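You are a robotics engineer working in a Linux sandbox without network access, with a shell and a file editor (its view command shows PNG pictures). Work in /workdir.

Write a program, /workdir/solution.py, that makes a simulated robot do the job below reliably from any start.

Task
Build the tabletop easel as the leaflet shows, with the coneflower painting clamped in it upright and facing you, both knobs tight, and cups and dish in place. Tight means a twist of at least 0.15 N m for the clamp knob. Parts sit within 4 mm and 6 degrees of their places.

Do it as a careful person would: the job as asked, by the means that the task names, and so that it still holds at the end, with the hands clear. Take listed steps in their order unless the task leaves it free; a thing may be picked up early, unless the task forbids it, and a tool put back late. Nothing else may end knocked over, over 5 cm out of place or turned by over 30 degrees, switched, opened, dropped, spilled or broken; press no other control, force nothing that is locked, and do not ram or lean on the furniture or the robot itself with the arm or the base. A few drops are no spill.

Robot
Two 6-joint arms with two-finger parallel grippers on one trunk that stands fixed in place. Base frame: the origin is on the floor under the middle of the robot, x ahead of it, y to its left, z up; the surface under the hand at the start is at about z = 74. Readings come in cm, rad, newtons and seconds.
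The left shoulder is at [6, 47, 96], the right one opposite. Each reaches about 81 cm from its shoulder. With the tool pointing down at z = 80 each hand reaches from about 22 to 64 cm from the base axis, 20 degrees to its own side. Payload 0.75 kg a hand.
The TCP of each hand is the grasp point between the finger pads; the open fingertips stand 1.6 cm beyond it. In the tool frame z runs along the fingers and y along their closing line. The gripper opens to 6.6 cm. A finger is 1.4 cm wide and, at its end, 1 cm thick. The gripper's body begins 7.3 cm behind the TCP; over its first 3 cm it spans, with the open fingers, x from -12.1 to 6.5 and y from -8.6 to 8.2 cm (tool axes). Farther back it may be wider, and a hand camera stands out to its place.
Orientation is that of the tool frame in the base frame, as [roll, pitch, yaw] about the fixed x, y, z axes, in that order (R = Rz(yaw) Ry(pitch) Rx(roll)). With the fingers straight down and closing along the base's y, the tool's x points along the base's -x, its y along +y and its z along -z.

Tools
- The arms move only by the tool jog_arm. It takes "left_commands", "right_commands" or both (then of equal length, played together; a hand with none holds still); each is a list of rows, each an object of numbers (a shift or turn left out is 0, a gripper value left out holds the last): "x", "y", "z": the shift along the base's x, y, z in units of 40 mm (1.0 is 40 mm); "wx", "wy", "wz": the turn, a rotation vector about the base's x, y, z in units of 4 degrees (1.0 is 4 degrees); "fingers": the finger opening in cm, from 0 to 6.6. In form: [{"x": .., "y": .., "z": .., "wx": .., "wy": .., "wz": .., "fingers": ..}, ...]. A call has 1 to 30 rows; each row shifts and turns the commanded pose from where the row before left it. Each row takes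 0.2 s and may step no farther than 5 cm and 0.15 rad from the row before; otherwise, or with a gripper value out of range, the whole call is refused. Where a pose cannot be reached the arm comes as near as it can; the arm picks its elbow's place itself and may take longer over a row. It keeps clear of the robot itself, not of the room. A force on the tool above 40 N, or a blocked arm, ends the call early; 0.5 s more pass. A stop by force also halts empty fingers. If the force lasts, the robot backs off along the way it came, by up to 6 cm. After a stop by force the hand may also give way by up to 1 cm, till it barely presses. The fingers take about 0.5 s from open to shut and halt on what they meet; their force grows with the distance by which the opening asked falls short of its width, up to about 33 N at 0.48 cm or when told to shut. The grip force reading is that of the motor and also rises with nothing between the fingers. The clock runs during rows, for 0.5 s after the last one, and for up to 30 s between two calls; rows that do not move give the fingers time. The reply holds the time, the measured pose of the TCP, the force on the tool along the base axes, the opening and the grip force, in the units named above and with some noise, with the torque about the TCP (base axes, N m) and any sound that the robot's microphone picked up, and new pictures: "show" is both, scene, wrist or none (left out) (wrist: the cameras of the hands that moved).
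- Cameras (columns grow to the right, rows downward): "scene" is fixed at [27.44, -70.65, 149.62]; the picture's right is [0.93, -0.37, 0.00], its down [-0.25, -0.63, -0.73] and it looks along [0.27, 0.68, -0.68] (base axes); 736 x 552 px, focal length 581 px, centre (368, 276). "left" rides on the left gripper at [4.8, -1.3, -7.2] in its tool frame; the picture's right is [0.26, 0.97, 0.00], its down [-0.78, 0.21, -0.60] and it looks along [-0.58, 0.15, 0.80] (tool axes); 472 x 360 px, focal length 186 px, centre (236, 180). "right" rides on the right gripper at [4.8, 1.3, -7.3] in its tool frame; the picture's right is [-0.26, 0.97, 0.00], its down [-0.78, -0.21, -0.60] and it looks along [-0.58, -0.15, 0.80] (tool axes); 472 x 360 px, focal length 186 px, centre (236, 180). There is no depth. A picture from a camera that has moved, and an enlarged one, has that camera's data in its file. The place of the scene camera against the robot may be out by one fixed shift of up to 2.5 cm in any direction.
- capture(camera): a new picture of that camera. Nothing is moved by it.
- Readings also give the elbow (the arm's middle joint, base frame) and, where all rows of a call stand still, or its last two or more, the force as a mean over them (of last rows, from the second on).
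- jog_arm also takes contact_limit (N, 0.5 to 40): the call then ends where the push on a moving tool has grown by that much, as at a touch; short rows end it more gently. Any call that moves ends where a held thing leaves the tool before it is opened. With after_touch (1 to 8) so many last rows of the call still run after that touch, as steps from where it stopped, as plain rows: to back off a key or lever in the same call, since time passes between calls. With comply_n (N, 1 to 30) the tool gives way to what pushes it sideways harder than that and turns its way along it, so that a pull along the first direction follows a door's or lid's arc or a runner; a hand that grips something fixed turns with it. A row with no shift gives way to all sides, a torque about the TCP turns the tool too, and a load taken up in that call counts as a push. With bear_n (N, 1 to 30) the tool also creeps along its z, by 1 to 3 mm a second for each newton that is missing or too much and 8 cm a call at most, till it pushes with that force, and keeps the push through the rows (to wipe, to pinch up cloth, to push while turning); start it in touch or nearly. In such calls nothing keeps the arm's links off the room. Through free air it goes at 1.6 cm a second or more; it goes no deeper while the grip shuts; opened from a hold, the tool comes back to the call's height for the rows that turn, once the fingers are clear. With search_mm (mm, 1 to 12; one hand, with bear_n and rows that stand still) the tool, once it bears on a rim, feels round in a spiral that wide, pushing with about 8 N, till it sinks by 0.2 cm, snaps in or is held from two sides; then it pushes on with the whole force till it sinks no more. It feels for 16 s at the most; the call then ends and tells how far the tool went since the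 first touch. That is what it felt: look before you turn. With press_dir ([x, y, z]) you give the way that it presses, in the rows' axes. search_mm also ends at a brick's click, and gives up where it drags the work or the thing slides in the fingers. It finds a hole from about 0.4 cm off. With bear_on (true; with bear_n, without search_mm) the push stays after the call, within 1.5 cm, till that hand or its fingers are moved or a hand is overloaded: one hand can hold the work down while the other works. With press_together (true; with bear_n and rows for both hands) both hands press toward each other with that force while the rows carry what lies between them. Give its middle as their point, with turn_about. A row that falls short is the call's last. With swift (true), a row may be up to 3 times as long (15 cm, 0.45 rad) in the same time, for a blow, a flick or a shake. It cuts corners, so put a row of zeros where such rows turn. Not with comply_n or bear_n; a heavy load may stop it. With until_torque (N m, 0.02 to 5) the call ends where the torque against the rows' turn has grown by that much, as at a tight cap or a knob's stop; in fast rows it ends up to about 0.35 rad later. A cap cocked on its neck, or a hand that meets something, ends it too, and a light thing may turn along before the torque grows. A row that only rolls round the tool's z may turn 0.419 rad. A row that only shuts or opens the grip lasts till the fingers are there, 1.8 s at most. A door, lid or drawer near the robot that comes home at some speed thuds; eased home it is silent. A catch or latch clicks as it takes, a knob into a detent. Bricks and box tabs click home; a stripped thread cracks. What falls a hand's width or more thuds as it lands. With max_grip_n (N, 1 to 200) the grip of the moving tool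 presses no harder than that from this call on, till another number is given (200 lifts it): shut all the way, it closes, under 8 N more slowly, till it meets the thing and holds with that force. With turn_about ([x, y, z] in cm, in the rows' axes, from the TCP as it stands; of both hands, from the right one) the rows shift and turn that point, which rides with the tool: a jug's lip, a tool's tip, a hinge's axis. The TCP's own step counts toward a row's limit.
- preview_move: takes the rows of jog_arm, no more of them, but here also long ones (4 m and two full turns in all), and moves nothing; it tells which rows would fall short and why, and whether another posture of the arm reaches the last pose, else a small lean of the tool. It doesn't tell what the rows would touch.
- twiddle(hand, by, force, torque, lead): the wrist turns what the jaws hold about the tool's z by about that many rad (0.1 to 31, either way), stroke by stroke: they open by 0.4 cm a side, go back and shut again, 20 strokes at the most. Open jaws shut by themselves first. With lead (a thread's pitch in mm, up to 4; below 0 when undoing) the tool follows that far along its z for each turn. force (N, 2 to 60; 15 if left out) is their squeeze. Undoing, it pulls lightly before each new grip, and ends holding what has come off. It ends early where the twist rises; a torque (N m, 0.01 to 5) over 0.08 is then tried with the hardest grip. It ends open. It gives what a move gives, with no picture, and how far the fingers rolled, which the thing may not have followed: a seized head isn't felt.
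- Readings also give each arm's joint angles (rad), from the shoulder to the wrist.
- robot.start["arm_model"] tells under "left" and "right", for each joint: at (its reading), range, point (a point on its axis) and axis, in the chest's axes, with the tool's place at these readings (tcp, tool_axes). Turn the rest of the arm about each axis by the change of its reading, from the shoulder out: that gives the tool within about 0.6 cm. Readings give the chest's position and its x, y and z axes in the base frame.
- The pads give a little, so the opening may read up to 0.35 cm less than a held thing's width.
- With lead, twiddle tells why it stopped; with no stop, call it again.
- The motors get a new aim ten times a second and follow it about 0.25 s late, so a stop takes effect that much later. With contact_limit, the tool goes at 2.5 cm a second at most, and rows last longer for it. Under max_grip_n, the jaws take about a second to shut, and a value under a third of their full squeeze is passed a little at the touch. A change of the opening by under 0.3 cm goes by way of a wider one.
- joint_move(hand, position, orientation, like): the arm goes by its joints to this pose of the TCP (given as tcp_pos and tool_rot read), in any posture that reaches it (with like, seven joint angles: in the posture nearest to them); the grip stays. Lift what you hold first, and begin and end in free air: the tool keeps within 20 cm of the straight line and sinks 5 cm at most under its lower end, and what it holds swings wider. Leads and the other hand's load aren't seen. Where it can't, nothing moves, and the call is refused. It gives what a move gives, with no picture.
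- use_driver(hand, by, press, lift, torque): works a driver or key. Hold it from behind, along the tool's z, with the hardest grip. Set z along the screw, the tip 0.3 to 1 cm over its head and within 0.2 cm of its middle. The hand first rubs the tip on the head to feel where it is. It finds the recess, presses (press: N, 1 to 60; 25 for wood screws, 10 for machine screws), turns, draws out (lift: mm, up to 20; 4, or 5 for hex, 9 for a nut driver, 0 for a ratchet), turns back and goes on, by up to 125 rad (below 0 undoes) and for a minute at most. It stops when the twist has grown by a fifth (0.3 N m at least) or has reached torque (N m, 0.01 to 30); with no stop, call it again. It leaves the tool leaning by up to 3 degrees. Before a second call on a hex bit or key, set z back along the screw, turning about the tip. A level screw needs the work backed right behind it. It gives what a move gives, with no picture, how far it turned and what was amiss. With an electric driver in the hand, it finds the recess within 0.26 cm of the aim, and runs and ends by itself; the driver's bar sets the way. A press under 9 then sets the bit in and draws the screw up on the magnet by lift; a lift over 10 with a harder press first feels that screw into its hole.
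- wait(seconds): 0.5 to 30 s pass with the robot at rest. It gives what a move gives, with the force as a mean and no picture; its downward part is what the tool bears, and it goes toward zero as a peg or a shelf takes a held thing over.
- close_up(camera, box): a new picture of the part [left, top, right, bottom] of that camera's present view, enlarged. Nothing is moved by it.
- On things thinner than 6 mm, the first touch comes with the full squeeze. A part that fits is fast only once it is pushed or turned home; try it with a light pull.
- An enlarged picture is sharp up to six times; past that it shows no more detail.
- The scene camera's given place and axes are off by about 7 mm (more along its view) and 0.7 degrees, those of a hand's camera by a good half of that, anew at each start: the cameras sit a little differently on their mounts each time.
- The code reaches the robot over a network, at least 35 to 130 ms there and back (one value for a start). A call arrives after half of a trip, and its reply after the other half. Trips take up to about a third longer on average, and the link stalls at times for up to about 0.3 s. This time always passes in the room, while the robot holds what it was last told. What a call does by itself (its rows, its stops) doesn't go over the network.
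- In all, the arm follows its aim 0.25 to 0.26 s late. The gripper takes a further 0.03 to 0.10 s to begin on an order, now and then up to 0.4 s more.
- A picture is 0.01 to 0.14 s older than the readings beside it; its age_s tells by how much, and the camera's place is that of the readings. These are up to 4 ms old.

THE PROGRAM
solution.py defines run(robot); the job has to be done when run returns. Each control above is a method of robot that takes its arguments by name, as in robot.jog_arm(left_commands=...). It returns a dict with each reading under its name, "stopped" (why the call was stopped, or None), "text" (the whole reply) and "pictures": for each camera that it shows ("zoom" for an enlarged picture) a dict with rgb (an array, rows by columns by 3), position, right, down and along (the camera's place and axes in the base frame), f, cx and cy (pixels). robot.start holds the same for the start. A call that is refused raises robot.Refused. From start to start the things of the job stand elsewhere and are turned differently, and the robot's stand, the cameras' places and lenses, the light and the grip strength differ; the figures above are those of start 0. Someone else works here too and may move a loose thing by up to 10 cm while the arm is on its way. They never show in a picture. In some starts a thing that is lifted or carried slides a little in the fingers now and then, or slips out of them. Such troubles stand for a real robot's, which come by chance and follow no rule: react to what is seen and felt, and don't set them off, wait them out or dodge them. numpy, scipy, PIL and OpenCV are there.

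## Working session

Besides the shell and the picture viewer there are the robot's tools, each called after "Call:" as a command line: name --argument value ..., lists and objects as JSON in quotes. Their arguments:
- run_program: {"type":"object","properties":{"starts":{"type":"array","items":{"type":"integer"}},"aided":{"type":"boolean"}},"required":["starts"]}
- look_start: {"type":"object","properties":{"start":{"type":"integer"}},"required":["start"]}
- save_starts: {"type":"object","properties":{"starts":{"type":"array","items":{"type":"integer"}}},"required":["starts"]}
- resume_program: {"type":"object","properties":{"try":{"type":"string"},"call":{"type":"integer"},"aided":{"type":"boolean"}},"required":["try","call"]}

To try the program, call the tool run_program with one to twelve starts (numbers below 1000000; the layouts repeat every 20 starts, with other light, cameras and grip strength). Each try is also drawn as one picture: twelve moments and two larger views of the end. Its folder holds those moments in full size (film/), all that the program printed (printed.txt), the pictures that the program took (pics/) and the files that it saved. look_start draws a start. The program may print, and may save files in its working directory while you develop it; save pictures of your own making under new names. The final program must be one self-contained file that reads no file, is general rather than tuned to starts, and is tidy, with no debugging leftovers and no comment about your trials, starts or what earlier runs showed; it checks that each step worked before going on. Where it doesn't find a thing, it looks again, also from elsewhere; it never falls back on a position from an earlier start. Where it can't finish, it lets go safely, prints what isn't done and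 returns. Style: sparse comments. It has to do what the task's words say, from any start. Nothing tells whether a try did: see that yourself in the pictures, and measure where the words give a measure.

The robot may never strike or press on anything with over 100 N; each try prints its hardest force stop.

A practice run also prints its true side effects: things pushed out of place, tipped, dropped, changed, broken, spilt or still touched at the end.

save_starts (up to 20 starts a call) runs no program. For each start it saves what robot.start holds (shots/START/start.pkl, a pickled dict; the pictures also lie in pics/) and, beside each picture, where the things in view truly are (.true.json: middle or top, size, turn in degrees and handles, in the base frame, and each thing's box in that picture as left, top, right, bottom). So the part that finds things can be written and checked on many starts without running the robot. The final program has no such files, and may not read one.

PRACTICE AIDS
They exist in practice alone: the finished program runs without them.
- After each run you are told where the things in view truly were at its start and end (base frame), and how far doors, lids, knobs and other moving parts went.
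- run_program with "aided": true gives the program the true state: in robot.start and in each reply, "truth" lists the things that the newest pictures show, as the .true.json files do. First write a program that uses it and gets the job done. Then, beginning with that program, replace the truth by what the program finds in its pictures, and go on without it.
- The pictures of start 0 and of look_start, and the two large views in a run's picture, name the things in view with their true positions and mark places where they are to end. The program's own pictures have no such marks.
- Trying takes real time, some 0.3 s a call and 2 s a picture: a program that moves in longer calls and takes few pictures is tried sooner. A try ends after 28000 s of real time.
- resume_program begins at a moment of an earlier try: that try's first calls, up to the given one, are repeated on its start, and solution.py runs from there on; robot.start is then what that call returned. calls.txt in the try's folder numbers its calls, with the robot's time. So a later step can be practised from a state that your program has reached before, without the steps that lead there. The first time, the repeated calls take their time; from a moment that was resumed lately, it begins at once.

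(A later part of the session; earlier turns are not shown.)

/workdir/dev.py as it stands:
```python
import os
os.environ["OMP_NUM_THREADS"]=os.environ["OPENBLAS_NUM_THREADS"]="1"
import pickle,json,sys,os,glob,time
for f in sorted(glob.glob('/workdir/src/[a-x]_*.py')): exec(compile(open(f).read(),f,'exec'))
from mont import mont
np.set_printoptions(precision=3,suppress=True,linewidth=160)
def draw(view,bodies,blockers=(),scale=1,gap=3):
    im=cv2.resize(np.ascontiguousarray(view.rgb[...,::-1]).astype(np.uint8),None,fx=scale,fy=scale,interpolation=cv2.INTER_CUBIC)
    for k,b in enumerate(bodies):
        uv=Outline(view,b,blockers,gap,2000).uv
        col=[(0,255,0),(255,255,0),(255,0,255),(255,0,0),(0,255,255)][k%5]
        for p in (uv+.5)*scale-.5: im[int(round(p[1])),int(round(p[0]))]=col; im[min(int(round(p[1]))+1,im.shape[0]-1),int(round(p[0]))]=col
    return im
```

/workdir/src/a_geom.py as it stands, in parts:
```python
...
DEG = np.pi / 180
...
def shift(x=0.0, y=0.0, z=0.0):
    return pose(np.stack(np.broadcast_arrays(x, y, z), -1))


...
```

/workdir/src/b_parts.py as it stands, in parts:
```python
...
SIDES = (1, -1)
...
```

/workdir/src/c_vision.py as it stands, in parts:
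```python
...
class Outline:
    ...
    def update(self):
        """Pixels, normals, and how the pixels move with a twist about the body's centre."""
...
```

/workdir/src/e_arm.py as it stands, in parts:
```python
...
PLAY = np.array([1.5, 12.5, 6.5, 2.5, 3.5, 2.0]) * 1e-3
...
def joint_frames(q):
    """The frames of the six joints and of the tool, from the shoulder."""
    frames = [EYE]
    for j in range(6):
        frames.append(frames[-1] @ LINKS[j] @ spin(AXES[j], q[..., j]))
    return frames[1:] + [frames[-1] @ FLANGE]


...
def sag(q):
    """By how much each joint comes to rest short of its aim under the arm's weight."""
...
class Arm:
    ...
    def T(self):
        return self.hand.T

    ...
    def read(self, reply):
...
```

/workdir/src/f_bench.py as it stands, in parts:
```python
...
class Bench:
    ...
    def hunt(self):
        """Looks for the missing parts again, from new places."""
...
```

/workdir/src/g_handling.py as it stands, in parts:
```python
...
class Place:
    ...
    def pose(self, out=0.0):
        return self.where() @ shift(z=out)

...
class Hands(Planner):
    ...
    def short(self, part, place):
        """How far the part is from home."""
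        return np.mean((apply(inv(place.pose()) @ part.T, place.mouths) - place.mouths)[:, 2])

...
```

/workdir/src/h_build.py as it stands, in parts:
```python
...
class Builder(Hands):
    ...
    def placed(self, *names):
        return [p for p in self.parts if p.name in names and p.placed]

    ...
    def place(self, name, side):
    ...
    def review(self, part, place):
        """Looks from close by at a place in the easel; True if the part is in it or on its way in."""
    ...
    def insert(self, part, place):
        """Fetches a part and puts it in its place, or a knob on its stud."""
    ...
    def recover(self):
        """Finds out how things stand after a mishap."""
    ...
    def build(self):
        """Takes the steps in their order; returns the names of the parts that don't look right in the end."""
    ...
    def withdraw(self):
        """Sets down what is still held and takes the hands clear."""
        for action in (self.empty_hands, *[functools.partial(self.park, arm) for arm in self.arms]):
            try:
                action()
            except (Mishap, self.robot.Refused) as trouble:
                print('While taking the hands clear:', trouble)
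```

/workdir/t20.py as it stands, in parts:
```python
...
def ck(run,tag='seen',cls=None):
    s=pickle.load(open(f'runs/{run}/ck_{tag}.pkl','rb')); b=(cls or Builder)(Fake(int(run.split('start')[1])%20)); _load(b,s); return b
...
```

```bash
cd /workdir && cat fake.py off.py && cat > mock.py <<'EOF'
# kinematic smoke test: perfect tracking, stubbed vision
exec(open("t20.py").read().split("if __name__")[0])
log=_log
def checkpoint(*a): pass
class Mock:
    class Refused(Exception): pass
    truth=None
    def __init__(s,b):
        s.b=b; s.start=b.robot.start; s.t=0; s.want=0; s.fail=None
        s.cmd={a.name:joint_frames(a.aim)[6] for a in b.arms}; s.q={a.name:a.q.copy() for a in b.arms}; s.gap={a.name:a.gap for a in b.arms}; s.tw=0
    def jog_arm(s,**k):
        out={'stopped':None,'text':''}; _CALLS[0]+=1
        for a in s.b.arms:
            rows=k.get(a.name+'_commands')
            if rows:
                assert len(rows)<=30
                for r in rows:
                    assert np.all(np.isfinite(list(r.values())))
                    assert norm([r.get(c,0) for c in 'xyz'])*4<=5 and norm([r.get('w'+c,0) for c in 'xyz'])*4*DEG<=.15
                    s.t+=.2
                    if 'fingers' in r: s.gap[a.name]=r['fingers'] if r['fingers']>0 else (a.width-.1 if a.held else s.want)
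                s.t+=.6
                if any(len(r)>1 for r in rows):
                    q=a.aim-sag(a.aim); s.q[a.name]=s.q[a.name]+np.sign(q-s.q[a.name])*np.maximum(np.abs(q-s.q[a.name])-PLAY,0)
            q=s.q[a.name]; T=a.root@joint_frames(q)[6]
            out.update({a.name+'_tcp_pos':T[:3,3],a.name+'_tool_rot':Rotation.from_matrix(T[:3,:3]).as_euler('xyz'),a.name+'_joint angles':np.insert(q*a.signs,2,0),a.name+'_finger_gap':s.gap[a.name],a.name+'_force':[0,0,0],a.name+'_wrist_torque':[0,0,0]})
        out['time_s']=_CALLS[1]=s.t
        return out
class V:
    def __init__(s,c): s.camera=c; s.call=0
def fit(belief,views,bodies,blockers,least=0.45): return 0.9,100
def matches(views,body,blockers): return np.full(80,.9)
def mock(run,tag='seen'):
    b=ck(run,tag); m=Mock(b); b.robot=m
    for a in b.arms: a.robot=m
    b.crop=lambda arm,*a:V(arm.camera if arm else b.camera)
    def seek(parts,views,last=None):
        for p in parts: p.found=True
    b.seek=seek
    b.adopt=lambda p,poses,views:setattr(p,'found',True) or True
    co=b.close_on
    def close_on(arm,p,G,w):
        m.want=w-.1; co(arm,p,G,w); m.want=0
        if p.name=='painting' and arm.other.gap>1: p.local=shift(z=.3)@p.local
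    b.close_on=close_on
    st=b.stroke
    def stroke(arm,track,knob,gripping):
        m.want=2.6; t=st(arm,track,knob,gripping); m.want=0
        s=min(b.short(knob,b.place('knob',sd)) for sd in SIDES)
        if gripping and s>0: knob.local=knob.local@shift(z=-min(s+1e-3,.034))
        return .6 if gripping and s<=0 else .2
    b.stroke=stroke
    pk=b.poke
    def poke(peg,place): pk(peg,place); peg.local=inv(b.base.T)@place.pose()
    b.poke=poke
    b.get_bearings=lambda:None
    return b
if __name__=='__main__':
    for run in sys.argv[1:]:
        b=mock(run); t=time.time(); print(b.build()); 
        for peg in b.placed('peg'): b.poke(peg,b.place('peg',peg.side))
        for p in b.kit[1:]: print(p.name,b.review(p,b.place(p.name,p.side)))
        b.recover(); b.hunt(); b.withdraw(); print('cpu',time.time()-t,'sim',b.robot.t)
EOF
timeout 560 python mock.py 022_start16 > /tmp/m.txt 2>&1; grep -v "STROKE\|trace\|sight\|push to\|hold \|HEIGHT\|closing\|gap " /tmp/m.txt | cut -c1-150 | tail -90
```

```text
from dev import *
class Fake:
    def __init__(s,n): s.start=pickle.load(open(f'/workdir/shots/{n}/start.pkl','rb'))
exec(open("dev.py").read()); exec(open("fake.py").read().split("\n",1)[1])
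OFFLINE=True
exec(open('/workdir/devtail.py').read())
def loadview(run,n,b=None,after=True):
    d=pickle.load(open(f'{run}/d/{n}.pkl','rb'))
    if b is None: b=Bench(Fake(int(run.split('start')[-1])%20))
    st=d['state']
    if after and os.path.exists(f'{run}/d/{n}.after'):
        a=pickle.load(open(f'{run}/d/{n}.after','rb'))
        a['P']=st['P']; st=a
    _load(b,st)
    p=dict(d['meta'],rgb=cv2.imread(f'{run}/d/{n}.png')[...,::-1].copy())
    arm={'left':b.arms[0],'right':b.arms[1]}.get(d['cam'])
    v=View(p,arm.camera if arm else b.camera,arm.fingers+arm.other.bodies if arm else b.arms[0].bodies+b.arms[1].bodies+[b.trunk])
    v.cam=d['cam']; v.truth=d['truth']
    return b,v
def calls(run): return sorted(int(f.split('/')[-1][:-4]) for f in glob.glob(run+'/d/*.pkl'))
TN={'easel base':'base','easel upright':'upright','easel ledge':'ledge','stop peg':'peg','water cup':'cup','coneflower painting':'painting','top clamp':'clamp','head rail':'rail','porcelain dish':'dish','clamp knob':'knob','tabletop easel leaflet':'leaflet'}
244 694| STEP knob -1
244 694| PLAN knob [('8.8', 'l', 'tuple'), ('31.3', 'l', 'Spot'), ('inf', 'l', 'NoneType')]
249 705| PLAN knob [('6.6', 'l', 'tuple'), ('29.6', 'l', 'Spot'), ('inf', 'l', 'NoneType')]
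249 705|    to [0.   0.   1.05] z [ 0.5   0.87 -0.  ] y [ 0.87 -0.5   0.  ]
258 731| PLAN knob [('1.5', 'r', 'NoneType')]
264 752|    on stud [-0.01 -0.    0.16  0.   -0.   -1.05] [0 0 0]
266 755|    REST knob [ -0.01  -0.     0.16   0.01  -0.01 -59.69]
266 755|    strokes right 120 [-0.18  0.68 -0.71]
272 777|    holding down left [ 0.19 -0.09 -0.98] -1.90055170300829 [0 0 0]
323 929|    EASEL 0.90 [-5.63  0.05] -0.0
323 929|    REVIEW peg [ 0.  0.  0. -0. -0. -0.]
325 941|    EASEL 0.90 [-5.63  0.05] -0.0
325 941|    REVIEW peg [ 0. -0. -0. -0.  0.  0.]
325 941|    EASEL 0.90 [-5.63  0.05] -0.0
325 941|    EASEL 0.90 [-5.63  0.05] -0.0
325 941| STEP dish 0
325 941| PLAN dish [('3.2', 'r', 'NoneType'), ('inf', 'l', 'NoneType')]
332 961| PLAN dish [('1.1', 'r', 'NoneType')]
338 983|    entered to 0.90 [-0.   -0.01] [0 0 0]
340 986|    REST dish [-0.   -0.01 -0.2  -0.01  0.   -0.01]
340 986|    EASEL 0.90 [-5.63  0.05] -0.0
340 986| STEP cup 1
340 986| PLAN cup [('1.3', 'l', 'NoneType'), ('inf', 'r', 'NoneType')]
347 1006| PLAN cup [('0.5', 'l', 'NoneType')]
353 1024|    entered to 0.80 [-0.  0.] [0 0 0]
355 1027|    REST cup [-0.   0.  -0.1  0.   0.  -0. ]
355 1027|    EASEL 0.90 [-5.63  0.05] -0.0
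355 1027| STEP cup -1
355 1027| PLAN cup [('1.4', 'l', 'NoneType'), ('inf', 'r', 'NoneType')]
362 1048| PLAN cup [('0.6', 'l', 'NoneType')]
369 1068|    entered to 0.80 [-0.  0.] [0 0 0]
371 1071|    REST cup [-0.    0.   -0.1   0.01  0.    0.  ]
371 1071|    EASEL 0.90 [-5.63  0.05] -0.0
373 1079|    EASEL 0.90 [-5.63  0.05] -0.0
373 1079|    CHECK upright 0.90 [-0.    0.01 -0.1   0.    0.    0.02]
373 1079|    CHECK upright 0.90 [-0.    0.01 -0.1   0.    0.    0.02]
373 1079|    CHECK peg 0.90 [ 0. -0. -0. -0.  0.  0.]
373 1079|    CHECK peg 0.90 [ 0.  0.  0. -0. -0. -0.]
373 1079|    CHECK ledge 0.90 [-0.01  0.   -0.11  0.01  0.01 -0.01]
373 1079|    CHECK painting 0.90 [-0.01  0.   -0.1   0.   -0.   -0.01]
373 1079|    CHECK clamp 0.90 [-0.01 -0.   -0.09 -0.   -0.    0.01]
373 1079|    CHECK rail 0.90 [-0.  -0.  -0.1 -0.   0.   0. ]
373 1079|    CHECK knob 0.90 [  0.09  -0.11  -0.     0.04   0.07 -59.92]
373 1079|    CHECK knob 0.90 [ -0.01  -0.    -0.     0.01  -0.01 -59.69]
373 1079|    CHECK dish 0.90 [-0.   -0.01 -0.2  -0.01  0.   -0.01]
373 1079|    CHECK cup 0.90 [-0.   0.  -0.1  0.   0.  -0. ]
373 1079|    CHECK cup 0.90 [-0.    0.   -0.1   0.01  0.    0.  ]
[]
378 1093|    POKE right out 0.00 went 1.00 9.748465999170497 [0 0 0]
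385 1116|    POKE left out -0.00 went 1.00 12.880664600236418 [0 0 0]
387 1122|    EASEL 0.90 [-5.63  0.05] -0.0
387 1122|    REVIEW upright [ 0. -0.  0.  0. -0.  0.]
upright True
389 1133|    EASEL 0.90 [-5.63  0.05] -0.0
389 1133|    REVIEW upright [-0.  0.  0.  0. -0.  0.]
upright True
391 1143|    EASEL 0.90 [-5.63  0.05] -0.0
391 1143|    REVIEW painting [ 0. -0.  0.  0.  0. -0.]
painting True
393 1153|    EASEL 0.90 [-5.63  0.05] -0.0
393 1153|    REVIEW clamp [-0.  0.  0.  0.  0. -0.]
clamp True
394 1155|    EASEL 0.90 [-5.63  0.05] -0.0
394 1155|    REVIEW ledge [ 0. -0. -0.  0.  0. -0.]
ledge True
395 1157|    EASEL 0.90 [-5.63  0.05] -0.0
395 1157|    REVIEW rail [-0. -0.  0.  0.  0. -0.]
rail True
397 1168|    EASEL 0.90 [-5.63  0.05] -0.0
397 1168|    REVIEW dish [-0. -0.  0.  0.  0. -0.]
dish True
398 1170|    EASEL 0.90 [-5.63  0.05] -0.0
398 1170|    REVIEW cup [-0. -0.  0.  0.  0. -0.]
cup True
401 1183|    EASEL 0.90 [-5.63  0.05] -0.0
401 1183|    REVIEW cup [ 0. -0. -0.  0.  0. -0.]
cup True
404 1194|    EASEL 0.90 [-5.63  0.05] -0.0
404 1194|    REVIEW knob [ 0.  0. -0.  0. -0. -0.]
knob True
406 1204|    EASEL 0.90 [-5.63  0.05] -0.0
406 1204|    REVIEW knob [-0.  0.  0.  0. -0. -0.]
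knob True
407 1207|    EASEL 0.90 [-5.63  0.05] -0.0
407 1207|    REVIEW peg [ 0.  0.  0. -0. -0.  0.]
peg True
410 1219|    EASEL 0.90 [-5.63  0.05] -0.0
410 1219|    REVIEW peg [ 0.  0. -0. -0. -0.  0.]
peg True
cpu 126.3328971862793 sim 1225.2000000001153
```

Call:
run_program --starts '[1,8,14,17,18,19,21,28,34,37]'

```text
start 1: the program ran to its end; ended at 535 s after 325 calls; force stops 0; side effects: none; picture: runs/024_start1/film.png
truly, at the start (base frame, cm): easel base middle [44.5, -6.6, 78.3], turned -91.0 degrees; easel upright middle [48.6, 13.2, 76.6], turned -91.0 degrees; stop peg middle [64.1, 9.8, 76.8], turned 42.0 degrees; water cup middle [67.1, 34.3, 76.9], turned -63.0 degrees; easel upright middle [48.6, 8.2, 76.6], turned -91.0 degrees; stop peg middle [70.6, -34.5, 75.7], turned -66.0 degrees; water cup middle [53.5, 39.3, 75.8], turned 31.0 degrees; easel ledge middle [34.6, -39.5, 76.2], turned 88.0 degrees; coneflower painting middle [61.1, 22.4, 75.3], turned -163.0 degrees; top clamp middle [53.0, -35.9, 75.9], turned -23.0 degrees; head rail middle [64.7, -31.8, 75.7], turned -85.0 degrees; porcelain dish middle [69.3, -12.4, 75.5], turned 9.0 degrees; clamp knob middle [48.0, 17.5, 75.9], turned 148.0 degrees; clamp knob middle [58.7, -23.2, 75.9], turned 69.0 degrees; easel board middle [50.2, -6.7, 75.6], turned -91.0 degrees
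truly, at the end (base frame, cm): easel base middle [44.5, -6.6, 78.3], turned -91.0 degrees; easel upright middle [48.6, 13.2, 76.6], turned -91.0 degrees; stop peg middle [64.1, 9.8, 76.8], turned 42.0 degrees; water cup middle [71.3, 34.4, 76.1], turned -91.0 degrees; easel upright middle [48.6, 8.2, 76.6], turned -91.0 degrees; stop peg middle [70.6, -34.5, 75.7], turned -66.0 degrees; water cup middle [40.1, 40.0, 75.8], turned -115.0 degrees; easel ledge middle [34.6, -39.5, 76.2], turned 88.0 degrees; coneflower painting middle [60.7, 28.8, 75.3], turned -174.0 degrees; top clamp middle [53.0, -35.9, 75.9], turned -23.0 degrees; head rail middle [64.7, -31.8, 75.7], turned -85.0 degrees; porcelain dish middle [69.3, -12.4, 75.5], turned 9.0 degrees; clamp knob middle [48.0, 17.6, 75.9], turned 148.0 degrees; clamp knob middle [58.7, -23.2, 75.9], turned 69.0 degrees

start 8: the program ran to its end; ended at 466 s after 272 calls; force stops 0; side effects: none; picture: runs/024_start8/film.png
truly, at the start (base frame, cm): easel base middle [39.8, -1.0, 78.3], turned -90.0 degrees; easel upright middle [43.7, 18.9, 76.6], turned -90.0 degrees; stop peg middle [43.6, -14.2, 76.8], turned 72.0 degrees; water cup middle [59.2, 42.2, 76.5], turned 174.0 degrees; easel upright middle [43.7, 13.9, 76.6], turned -90.0 degrees; stop peg middle [61.9, 13.5, 76.8], turned -48.0 degrees; water cup middle [34.4, 39.1, 76.9], turned 29.0 degrees; easel ledge middle [34.3, -31.2, 76.2], turned -80.0 degrees; coneflower painting middle [47.9, 42.9, 75.1], turned 72.0 degrees; top clamp middle [51.8, -32.5, 75.9], turned 74.0 degrees; head rail middle [72.0, -23.5, 74.6], turned -146.0 degrees; porcelain dish middle [35.4, -16.9, 76.0], turned 49.0 degrees; clamp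 knob middle [54.7, -2.4, 75.9], turned 160.0 degrees; clamp knob middle [63.5, -4.7, 74.8], turned 117.0 degrees; easel board middle [45.5, -1.0, 75.6], turned -90.0 degrees; tabletop easel leaflet middle [74.7, 32.5, 87.3], turned -90.0 degrees
truly, at the end (base frame, cm): easel base middle [39.6, -1.6, 78.3], turned -89.0 degrees; easel upright middle [43.3, 18.3, 76.6], turned -89.0 degrees; stop peg middle [43.4, -14.8, 76.8], turned 73.0 degrees; water cup middle [60.1, 42.5, 76.3], turned 170.0 degrees; easel upright middle [43.3, 13.3, 76.6], turned -90.0 degrees; stop peg middle [63.4, 13.1, 74.7], turned -90.0 degrees; water cup middle [33.9, 38.5, 76.9], turned 30.0 degrees; easel ledge middle [34.3, -31.9, 76.2], turned -79.0 degrees; coneflower painting middle [51.0, 31.9, 75.3], turned 60.0 degrees; top clamp middle [51.8, -33.0, 75.9], turned 75.0 degrees; head rail middle [72.0, -23.5, 74.6], turned -146.0 degrees; porcelain dish middle [35.3, -17.6, 76.0], turned 50.0 degrees; clamp knob middle [54.5, -2.9, 75.9], turned 160.0 degrees; clamp knob middle [63.5, -4.7, 74.8], turned 117.0 degrees

start 14: the program ran to its end; ended at 432 s after 235 calls; force stops 0; side effects: none; picture: runs/024_start14/film.png
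truly, at the start (base frame, cm): easel base middle [39.9, -1.0, 78.3], turned -90.0 degrees; easel upright middle [43.7, 18.9, 76.6], turned -90.0 degrees; stop peg middle [65.2, 27.8, 75.7], turned -175.0 degrees; water cup middle [63.4, 17.4, 76.5], turned 77.0 degrees; easel upright middle [43.7, 13.9, 76.6], turned -90.0 degrees; stop peg middle [64.0, -16.0, 75.7], turned 70.0 degrees; water cup middle [50.7, 29.3, 76.9], turned 79.0 degrees; easel ledge middle [32.2, -30.3, 76.2], turned 65.0 degrees; coneflower painting middle [50.6, 42.1, 75.2], turned 95.0 degrees; top clamp middle [42.5, -24.5, 76.7], turned -90.0 degrees; head rail middle [65.8, -32.1, 74.6], turned 87.0 degrees; porcelain dish middle [67.4, -8.0, 74.9], turned 57.0 degrees; clamp knob middle [26.9, -0.1, 74.8], turned -157.0 degrees; clamp knob middle [64.2, 5.3, 75.2], turned -93.0 degrees; easel board middle [45.5, -1.0, 75.6], turned -90.0 degrees; tabletop easel leaflet middle [78.4, 36.2, 87.3], turned -90.0 degrees
truly, at the end (base frame, cm): easel base middle [39.9, -1.0, 78.3], turned -90.0 degrees; easel upright middle [43.7, 18.7, 76.6], turned -91.0 degrees; stop peg middle [66.4, 24.9, 74.7], turned 79.0 degrees; water cup middle [64.3, 14.6, 76.1], turned 101.0 degrees; easel upright middle [43.7, 13.9, 76.6], turned -90.0 degrees; stop peg middle [64.0, -16.0, 75.7], turned 70.0 degrees; water cup middle [50.1, 22.5, 76.9], turned 73.0 degrees; easel ledge middle [32.2, -30.3, 76.2], turned 65.0 degrees; coneflower painting middle [58.6, 23.9, 75.3], turned 74.0 degrees; top clamp middle [42.5, -24.5, 76.7], turned -90.0 degrees; head rail middle [65.8, -32.1, 74.6], turned 87.0 degrees; porcelain dish middle [67.4, -8.0, 74.9], turned 57.0 degrees; clamp knob middle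 [26.9, -0.1, 74.8], turned -157.0 degrees; clamp knob middle [64.2, 5.3, 75.2], turned -93.0 degrees; tabletop easel leaflet middle [78.4, 36.2, 87.3], turned -90.0 degrees; easel board middle [45.5, -1.0, 75.6], turned -90.0 degrees

start 17: the program ran to its end; ended at 290 s after 177 calls; force stops 0; side effects: none; picture: runs/024_start17/film.png
truly, at the start (base frame, cm): easel base middle [38.9, 4.3, 78.3], turned -90.0 degrees; easel upright middle [42.6, 24.2, 76.6], turned -90.0 degrees; stop peg middle [59.5, -18.2, 76.8], turned 120.0 degrees; water cup middle [58.7, 39.7, 76.9], turned 84.0 degrees; easel upright middle [42.6, 19.2, 76.6], turned -90.0 degrees; stop peg middle [40.1, 31.1, 76.8], turned 158.0 degrees; water cup middle [60.1, 25.7, 76.9], turned 175.0 degrees; easel ledge middle [31.6, -19.3, 76.2], turned -90.0 degrees; coneflower painting middle [43.8, 47.1, 75.2], turned -41.0 degrees; top clamp middle [41.7, -19.2, 76.7], turned -90.0 degrees; head rail middle [51.4, -20.5, 75.7], turned -119.0 degrees; porcelain dish middle [64.8, -4.1, 75.5], turned -143.0 degrees; clamp knob middle [65.5, 32.8, 74.8], turned 176.0 degrees; clamp knob middle [54.2, -6.7, 75.9], turned 112.0 degrees; easel board middle [44.5, 4.3, 75.6], turned -90.0 degrees
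truly, at the end (base frame, cm): easel base middle [38.8, 4.2, 78.3], turned -90.0 degrees; easel upright middle [42.5, 24.1, 76.6], turned -90.0 degrees; stop peg middle [59.5, -18.3, 76.8], turned 120.0 degrees; water cup middle [60.3, 38.1, 76.9], turned 100.0 degrees; easel upright middle [42.6, 19.1, 76.6], turned -90.0 degrees; stop peg middle [39.9, 31.0, 76.8], turned 158.0 degrees; water cup middle [60.0, 25.6, 76.9], turned 175.0 degrees; easel ledge middle [31.6, -19.4, 76.2], turned -90.0 degrees; coneflower painting middle [49.4, 41.5, 75.3], turned -44.0 degrees; top clamp middle [41.6, -19.3, 76.7], turned -90.0 degrees; head rail middle [51.3, -20.5, 75.7], turned -119.0 degrees; porcelain dish middle [64.8, -4.2, 75.5], turned -142.0 degrees; clamp knob middle [65.5, 32.8, 74.8], turned 176.0 degrees; clamp knob middle [54.1, -6.8, 75.9], turned 112.0 degrees

start 18: the program ran to its end; ended at 303 s after 165 calls; force stops 0; side effects: none; picture: runs/024_start18/film.png
truly, at the start (base frame, cm): easel base middle [38.3, 8.2, 78.3], turned 10.0 degrees; easel upright middle [43.7, 28.9, 76.6], turned -90.0 degrees; stop peg middle [58.8, 24.3, 76.8], turned 141.0 degrees; water cup middle [59.7, 37.9, 76.9], turned -38.0 degrees; easel upright middle [43.7, 23.9, 76.6], turned -90.0 degrees; stop peg middle [61.4, -14.0, 76.8], turned 59.0 degrees; water cup middle [65.2, 13.2, 75.8], turned -167.0 degrees; easel ledge middle [32.4, -14.5, 76.2], turned -90.0 degrees; coneflower painting middle [50.2, 54.9, 75.0], turned -97.0 degrees; top clamp middle [39.6, -20.5, 75.9], turned 90.0 degrees; head rail middle [50.0, -17.8, 75.7], turned -101.0 degrees; porcelain dish middle [64.7, -5.0, 75.5], turned -127.0 degrees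; clamp knob middle [55.0, 10.3, 75.9], turned 112.0 degrees; clamp knob middle [54.3, -3.3, 75.9], turned -30.0 degrees; easel board middle [45.5, 9.0, 75.6], turned -90.0 degrees
truly, at the end (base frame, cm): easel base middle [38.3, 8.2, 78.3], turned 10.0 degrees; easel upright middle [43.7, 28.9, 76.6], turned -90.0 degrees; stop peg middle [58.8, 24.3, 76.8], turned 141.0 degrees; water cup middle [59.7, 37.9, 76.9], turned -38.0 degrees; easel upright middle [43.7, 23.9, 76.6], turned -90.0 degrees; stop peg middle [61.4, -14.0, 76.8], turned 59.0 degrees; water cup middle [65.2, 13.2, 75.8], turned -167.0 degrees; easel ledge middle [32.4, -14.5, 76.2], turned -90.0 degrees; coneflower painting middle [25.5, 61.1, 74.2], turned -93.0 degrees; top clamp middle [39.6, -20.5, 75.9], turned 90.0 degrees; head rail middle [50.0, -17.8, 75.7], turned -101.0 degrees; porcelain dish middle [64.7, -5.0, 75.5], turned -127.0 degrees; clamp knob middle [55.0, 10.3, 75.9], turned 112.0 degrees; clamp knob middle [54.3, -3.3, 75.9], turned -30.0 degrees

start 19: the program ran to its end; ended at 195 s after 110 calls; force stops 0; side effects: none; picture: runs/024_start19/film.png
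truly, at the start (base frame, cm): easel base middle [39.8, 9.0, 78.3], turned -90.0 degrees; easel upright middle [43.7, 28.9, 76.6], turned -90.0 degrees; stop peg middle [62.4, -11.2, 75.7], turned 174.0 degrees; water cup middle [53.3, 14.5, 76.9], turned 84.0 degrees; easel upright middle [43.7, 23.9, 76.6], turned -90.0 degrees; stop peg middle [46.3, 33.9, 76.8], turned 69.0 degrees; water cup middle [64.0, 22.9, 76.3], turned 124.0 degrees; easel ledge middle [33.7, -15.0, 76.2], turned 112.0 degrees; coneflower painting middle [47.8, 55.8, 74.8], turned 3.0 degrees; top clamp middle [42.5, -14.5, 76.7], turned -90.0 degrees; head rail middle [49.5, -14.5, 75.7], turned -90.0 degrees; porcelain dish middle [65.9, -17.1, 75.5], turned -158.0 degrees; clamp knob middle [60.6, -4.8, 75.9], turned 78.0 degrees; clamp knob middle [66.3, -6.7, 74.8], turned -156.0 degrees; easel board middle [45.5, 9.0, 75.6], turned -90.0 degrees
truly, at the end (base frame, cm): easel base middle [39.8, 9.0, 78.3], turned -90.0 degrees; easel upright middle [43.7, 28.9, 76.6], turned -90.0 degrees; stop peg middle [62.4, -11.2, 75.7], turned 174.0 degrees; water cup middle [53.3, 14.5, 76.9], turned 84.0 degrees; easel upright middle [43.7, 23.9, 76.6], turned -90.0 degrees; stop peg middle [46.3, 33.9, 76.8], turned 69.0 degrees; water cup middle [64.0, 22.9, 76.3], turned 124.0 degrees; easel ledge middle [33.7, -15.0, 76.2], turned 112.0 degrees; coneflower painting middle [52.0, 57.5, 74.2], turned 7.0 degrees; top clamp middle [42.5, -14.5, 76.7], turned -90.0 degrees; head rail middle [49.5, -14.5, 75.7], turned -90.0 degrees; porcelain dish middle [65.9, -17.0, 75.5], turned -157.0 degrees; clamp knob middle [60.6, -4.8, 75.9], turned 78.0 degrees; clamp knob middle [66.3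, -6.7, 74.8], turned -156.0 degrees

start 21: the program ran to its end; ended at 483 s after 273 calls; force stops 0; side effects: none; picture: runs/024_start21/film.png
truly, at the start (base frame, cm): easel base middle [44.5, -6.6, 78.3], turned -91.0 degrees; easel upright middle [48.6, 13.2, 76.6], turned -91.0 degrees; stop peg middle [64.1, 9.8, 76.8], turned 42.0 degrees; water cup middle [67.1, 34.3, 76.9], turned -63.0 degrees; easel upright middle [48.6, 8.2, 76.6], turned -91.0 degrees; stop peg middle [70.6, -34.5, 75.7], turned -66.0 degrees; water cup middle [53.5, 39.3, 75.8], turned 31.0 degrees; easel ledge middle [34.6, -39.5, 76.2], turned 88.0 degrees; coneflower painting middle [61.1, 22.4, 75.3], turned -163.0 degrees; top clamp middle [53.0, -35.9, 75.9], turned -23.0 degrees; head rail middle [64.7, -31.8, 75.7], turned -85.0 degrees; porcelain dish middle [69.3, -12.4, 75.5], turned 9.0 degrees; clamp knob middle [48.0, 17.5, 75.9], turned 148.0 degrees; clamp knob middle [58.7, -23.2, 75.9], turned 69.0 degrees; easel board middle [50.2, -6.7, 75.6], turned -91.0 degrees
truly, at the end (base frame, cm): easel base middle [44.5, -6.6, 78.3], turned -91.0 degrees; easel upright middle [48.6, 13.2, 76.6], turned -91.0 degrees; stop peg middle [64.1, 9.8, 76.8], turned 42.0 degrees; water cup middle [71.1, 34.7, 76.1], turned -91.0 degrees; easel upright middle [48.6, 8.2, 76.6], turned -91.0 degrees; stop peg middle [70.6, -34.5, 75.7], turned -66.0 degrees; water cup middle [53.5, 39.5, 75.8], turned 30.0 degrees; easel ledge middle [34.6, -39.5, 76.2], turned 88.0 degrees; coneflower painting middle [60.1, 29.5, 75.3], turned -175.0 degrees; top clamp middle [53.0, -35.9, 75.9], turned -23.0 degrees; head rail middle [64.7, -31.8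, 75.7], turned -85.0 degrees; porcelain dish middle [69.3, -12.4, 75.5], turned 9.0 degrees; clamp knob middle [48.0, 17.5, 75.9], turned 148.0 degrees; clamp knob middle [58.7, -23.2, 75.9], turned 69.0 degrees

start 28: the program ran to its end; ended at 228 s after 143 calls; force stops 5, the hardest at 40 N; side effects: none; picture: runs/024_start28/film.png
truly, at the start (base frame, cm): easel base middle [39.8, -1.0, 78.3], turned -90.0 degrees; easel upright middle [43.7, 18.9, 76.6], turned -90.0 degrees; stop peg middle [43.6, -14.2, 76.8], turned 72.0 degrees; water cup middle [59.2, 42.2, 76.5], turned 174.0 degrees; easel upright middle [43.7, 13.9, 76.6], turned -90.0 degrees; stop peg middle [61.9, 13.5, 76.8], turned -48.0 degrees; water cup middle [34.4, 39.1, 76.9], turned 29.0 degrees; easel ledge middle [34.3, -31.2, 76.2], turned -80.0 degrees; coneflower painting middle [47.9, 42.9, 75.1], turned 72.0 degrees; top clamp middle [51.8, -32.5, 75.9], turned 74.0 degrees; head rail middle [72.0, -23.5, 74.6], turned -146.0 degrees; porcelain dish middle [35.4, -16.9, 76.0], turned 49.0 degrees; clamp knob middle [54.7, -2.4, 75.9], turned 160.0 degrees; clamp knob middle [63.5, -4.7, 74.8], turned 117.0 degrees; easel board middle [45.5, -1.0, 75.6], turned -90.0 degrees
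truly, at the end (base frame, cm): easel base middle [39.8, -1.0, 78.3], turned -90.0 degrees; easel upright middle [43.7, 18.9, 76.6], turned -90.0 degrees; stop peg middle [43.6, -14.2, 76.8], turned 72.0 degrees; water cup middle [59.2, 42.2, 76.5], turned 174.0 degrees; easel upright middle [43.7, 13.9, 76.6], turned -90.0 degrees; stop peg middle [61.9, 13.5, 76.8], turned -48.0 degrees; water cup middle [34.4, 39.1, 76.9], turned 29.0 degrees; easel ledge middle [34.3, -31.2, 76.2], turned -80.0 degrees; coneflower painting middle [47.9, 42.9, 75.1], turned 72.0 degrees; top clamp middle [51.8, -32.5, 75.9], turned 74.0 degrees; head rail middle [72.0, -23.5, 74.6], turned -146.0 degrees; porcelain dish middle [35.4, -16.9, 76.0], turned 49.0 degrees; clamp knob middle [54.7, -2.4, 75.9], turned 160.0 degrees; clamp knob middle [63.5, -4.7, 74.8], turned 117.0 degrees

start 34: the program ran to its end; ended at 369 s after 213 calls; force stops 1, the hardest at 46 N; side effects: none; picture: runs/024_start34/film.png
truly, at the start (base frame, cm): easel base middle [39.9, -1.0, 78.3], turned -90.0 degrees; easel upright middle [43.7, 18.9, 76.6], turned -90.0 degrees; stop peg middle [65.2, 27.8, 75.7], turned -175.0 degrees; water cup middle [63.3, 17.4, 76.5], turned 77.0 degrees; easel upright middle [43.7, 13.9, 76.6], turned -90.0 degrees; stop peg middle [64.0, -16.0, 75.7], turned 70.0 degrees; water cup middle [50.7, 29.3, 76.9], turned 79.0 degrees; easel ledge middle [32.2, -30.3, 76.2], turned 65.0 degrees; coneflower painting middle [50.6, 42.1, 75.2], turned 95.0 degrees; top clamp middle [42.5, -24.5, 76.7], turned -90.0 degrees; head rail middle [65.8, -32.0, 74.6], turned 87.0 degrees; porcelain dish middle [67.4, -8.0, 74.9], turned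 57.0 degrees; clamp knob middle [26.9, -0.1, 74.8], turned -157.0 degrees; clamp knob middle [64.2, 5.4, 75.2], turned -93.0 degrees; easel board middle [45.5, -1.0, 75.6], turned -90.0 degrees
truly, at the end (base frame, cm): easel base middle [39.9, -1.0, 78.3], turned -90.0 degrees; easel upright middle [43.7, 17.7, 76.6], turned -98.0 degrees; stop peg middle [66.9, 27.6, 74.7], turned -81.0 degrees; water cup middle [64.2, 14.0, 76.3], turned 79.0 degrees; easel upright middle [43.7, 13.9, 76.6], turned -90.0 degrees; stop peg middle [64.0, -16.0, 75.7], turned 70.0 degrees; water cup middle [50.6, 22.5, 76.9], turned 79.0 degrees; easel ledge middle [32.2, -30.3, 76.2], turned 65.0 degrees; coneflower painting middle [59.6, 24.6, 75.3], turned 88.0 degrees; top clamp middle [42.5, -24.5, 76.7], turned -90.0 degrees; head rail middle [65.8, -32.0, 74.6], turned 87.0 degrees; porcelain dish middle [67.4, -8.0, 74.9], turned 57.0 degrees; clamp knob middle [26.9, -0.1, 74.8], turned -157.0 degrees; clamp knob middle [64.2, 5.4, 75.2], turned -93.0 degrees

start 37: the program ran to its end; ended at 369 s after 193 calls; force stops 0; side effects: none; picture: runs/024_start37/film.png
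truly, at the start (base frame, cm): easel base middle [38.9, 4.3, 78.3], turned -90.0 degrees; easel upright middle [42.6, 24.2, 76.6], turned -90.0 degrees; stop peg middle [59.5, -18.2, 76.8], turned 120.0 degrees; water cup middle [58.7, 39.7, 76.9], turned 84.0 degrees; easel upright middle [42.6, 19.2, 76.6], turned -90.0 degrees; stop peg middle [40.1, 31.1, 76.8], turned 158.0 degrees; water cup middle [60.1, 25.7, 76.9], turned 175.0 degrees; easel ledge middle [31.6, -19.3, 76.2], turned -90.0 degrees; coneflower painting middle [43.8, 47.1, 75.2], turned -41.0 degrees; top clamp middle [41.7, -19.2, 76.7], turned -90.0 degrees; head rail middle [51.4, -20.5, 75.7], turned -119.0 degrees; porcelain dish middle [64.8, -4.1, 75.5], turned -143.0 degrees; clamp knob middle [65.5, 32.8, 74.8], turned 176.0 degrees; clamp knob middle [54.2, -6.7, 75.9], turned 112.0 degrees; easel board middle [44.5, 4.3, 75.6], turned -90.0 degrees
truly, at the end (base frame, cm): easel base middle [38.9, 4.2, 78.3], turned -90.0 degrees; easel upright middle [42.6, 24.2, 76.6], turned -90.0 degrees; stop peg middle [59.5, -18.2, 76.8], turned 120.0 degrees; water cup middle [62.4, 37.1, 76.4], turned 101.0 degrees; easel upright middle [42.6, 19.2, 76.6], turned -90.0 degrees; stop peg middle [40.0, 31.1, 76.8], turned 158.0 degrees; water cup middle [60.1, 25.7, 76.9], turned 175.0 degrees; easel ledge middle [31.6, -19.3, 76.2], turned -90.0 degrees; coneflower painting middle [51.1, 40.9, 75.3], turned -40.0 degrees; top clamp middle [41.6, -19.2, 76.7], turned -90.0 degrees; head rail middle [51.4, -20.5, 75.7], turned -119.0 degrees; porcelain dish middle [64.8, -4.2, 75.5], turned -143.0 degrees; clamp knob middle [65.5, 32.8, 74.8], turned 176.0 degrees; clamp knob middle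 [54.2, -6.8, 75.9], turned 112.0 degrees
```

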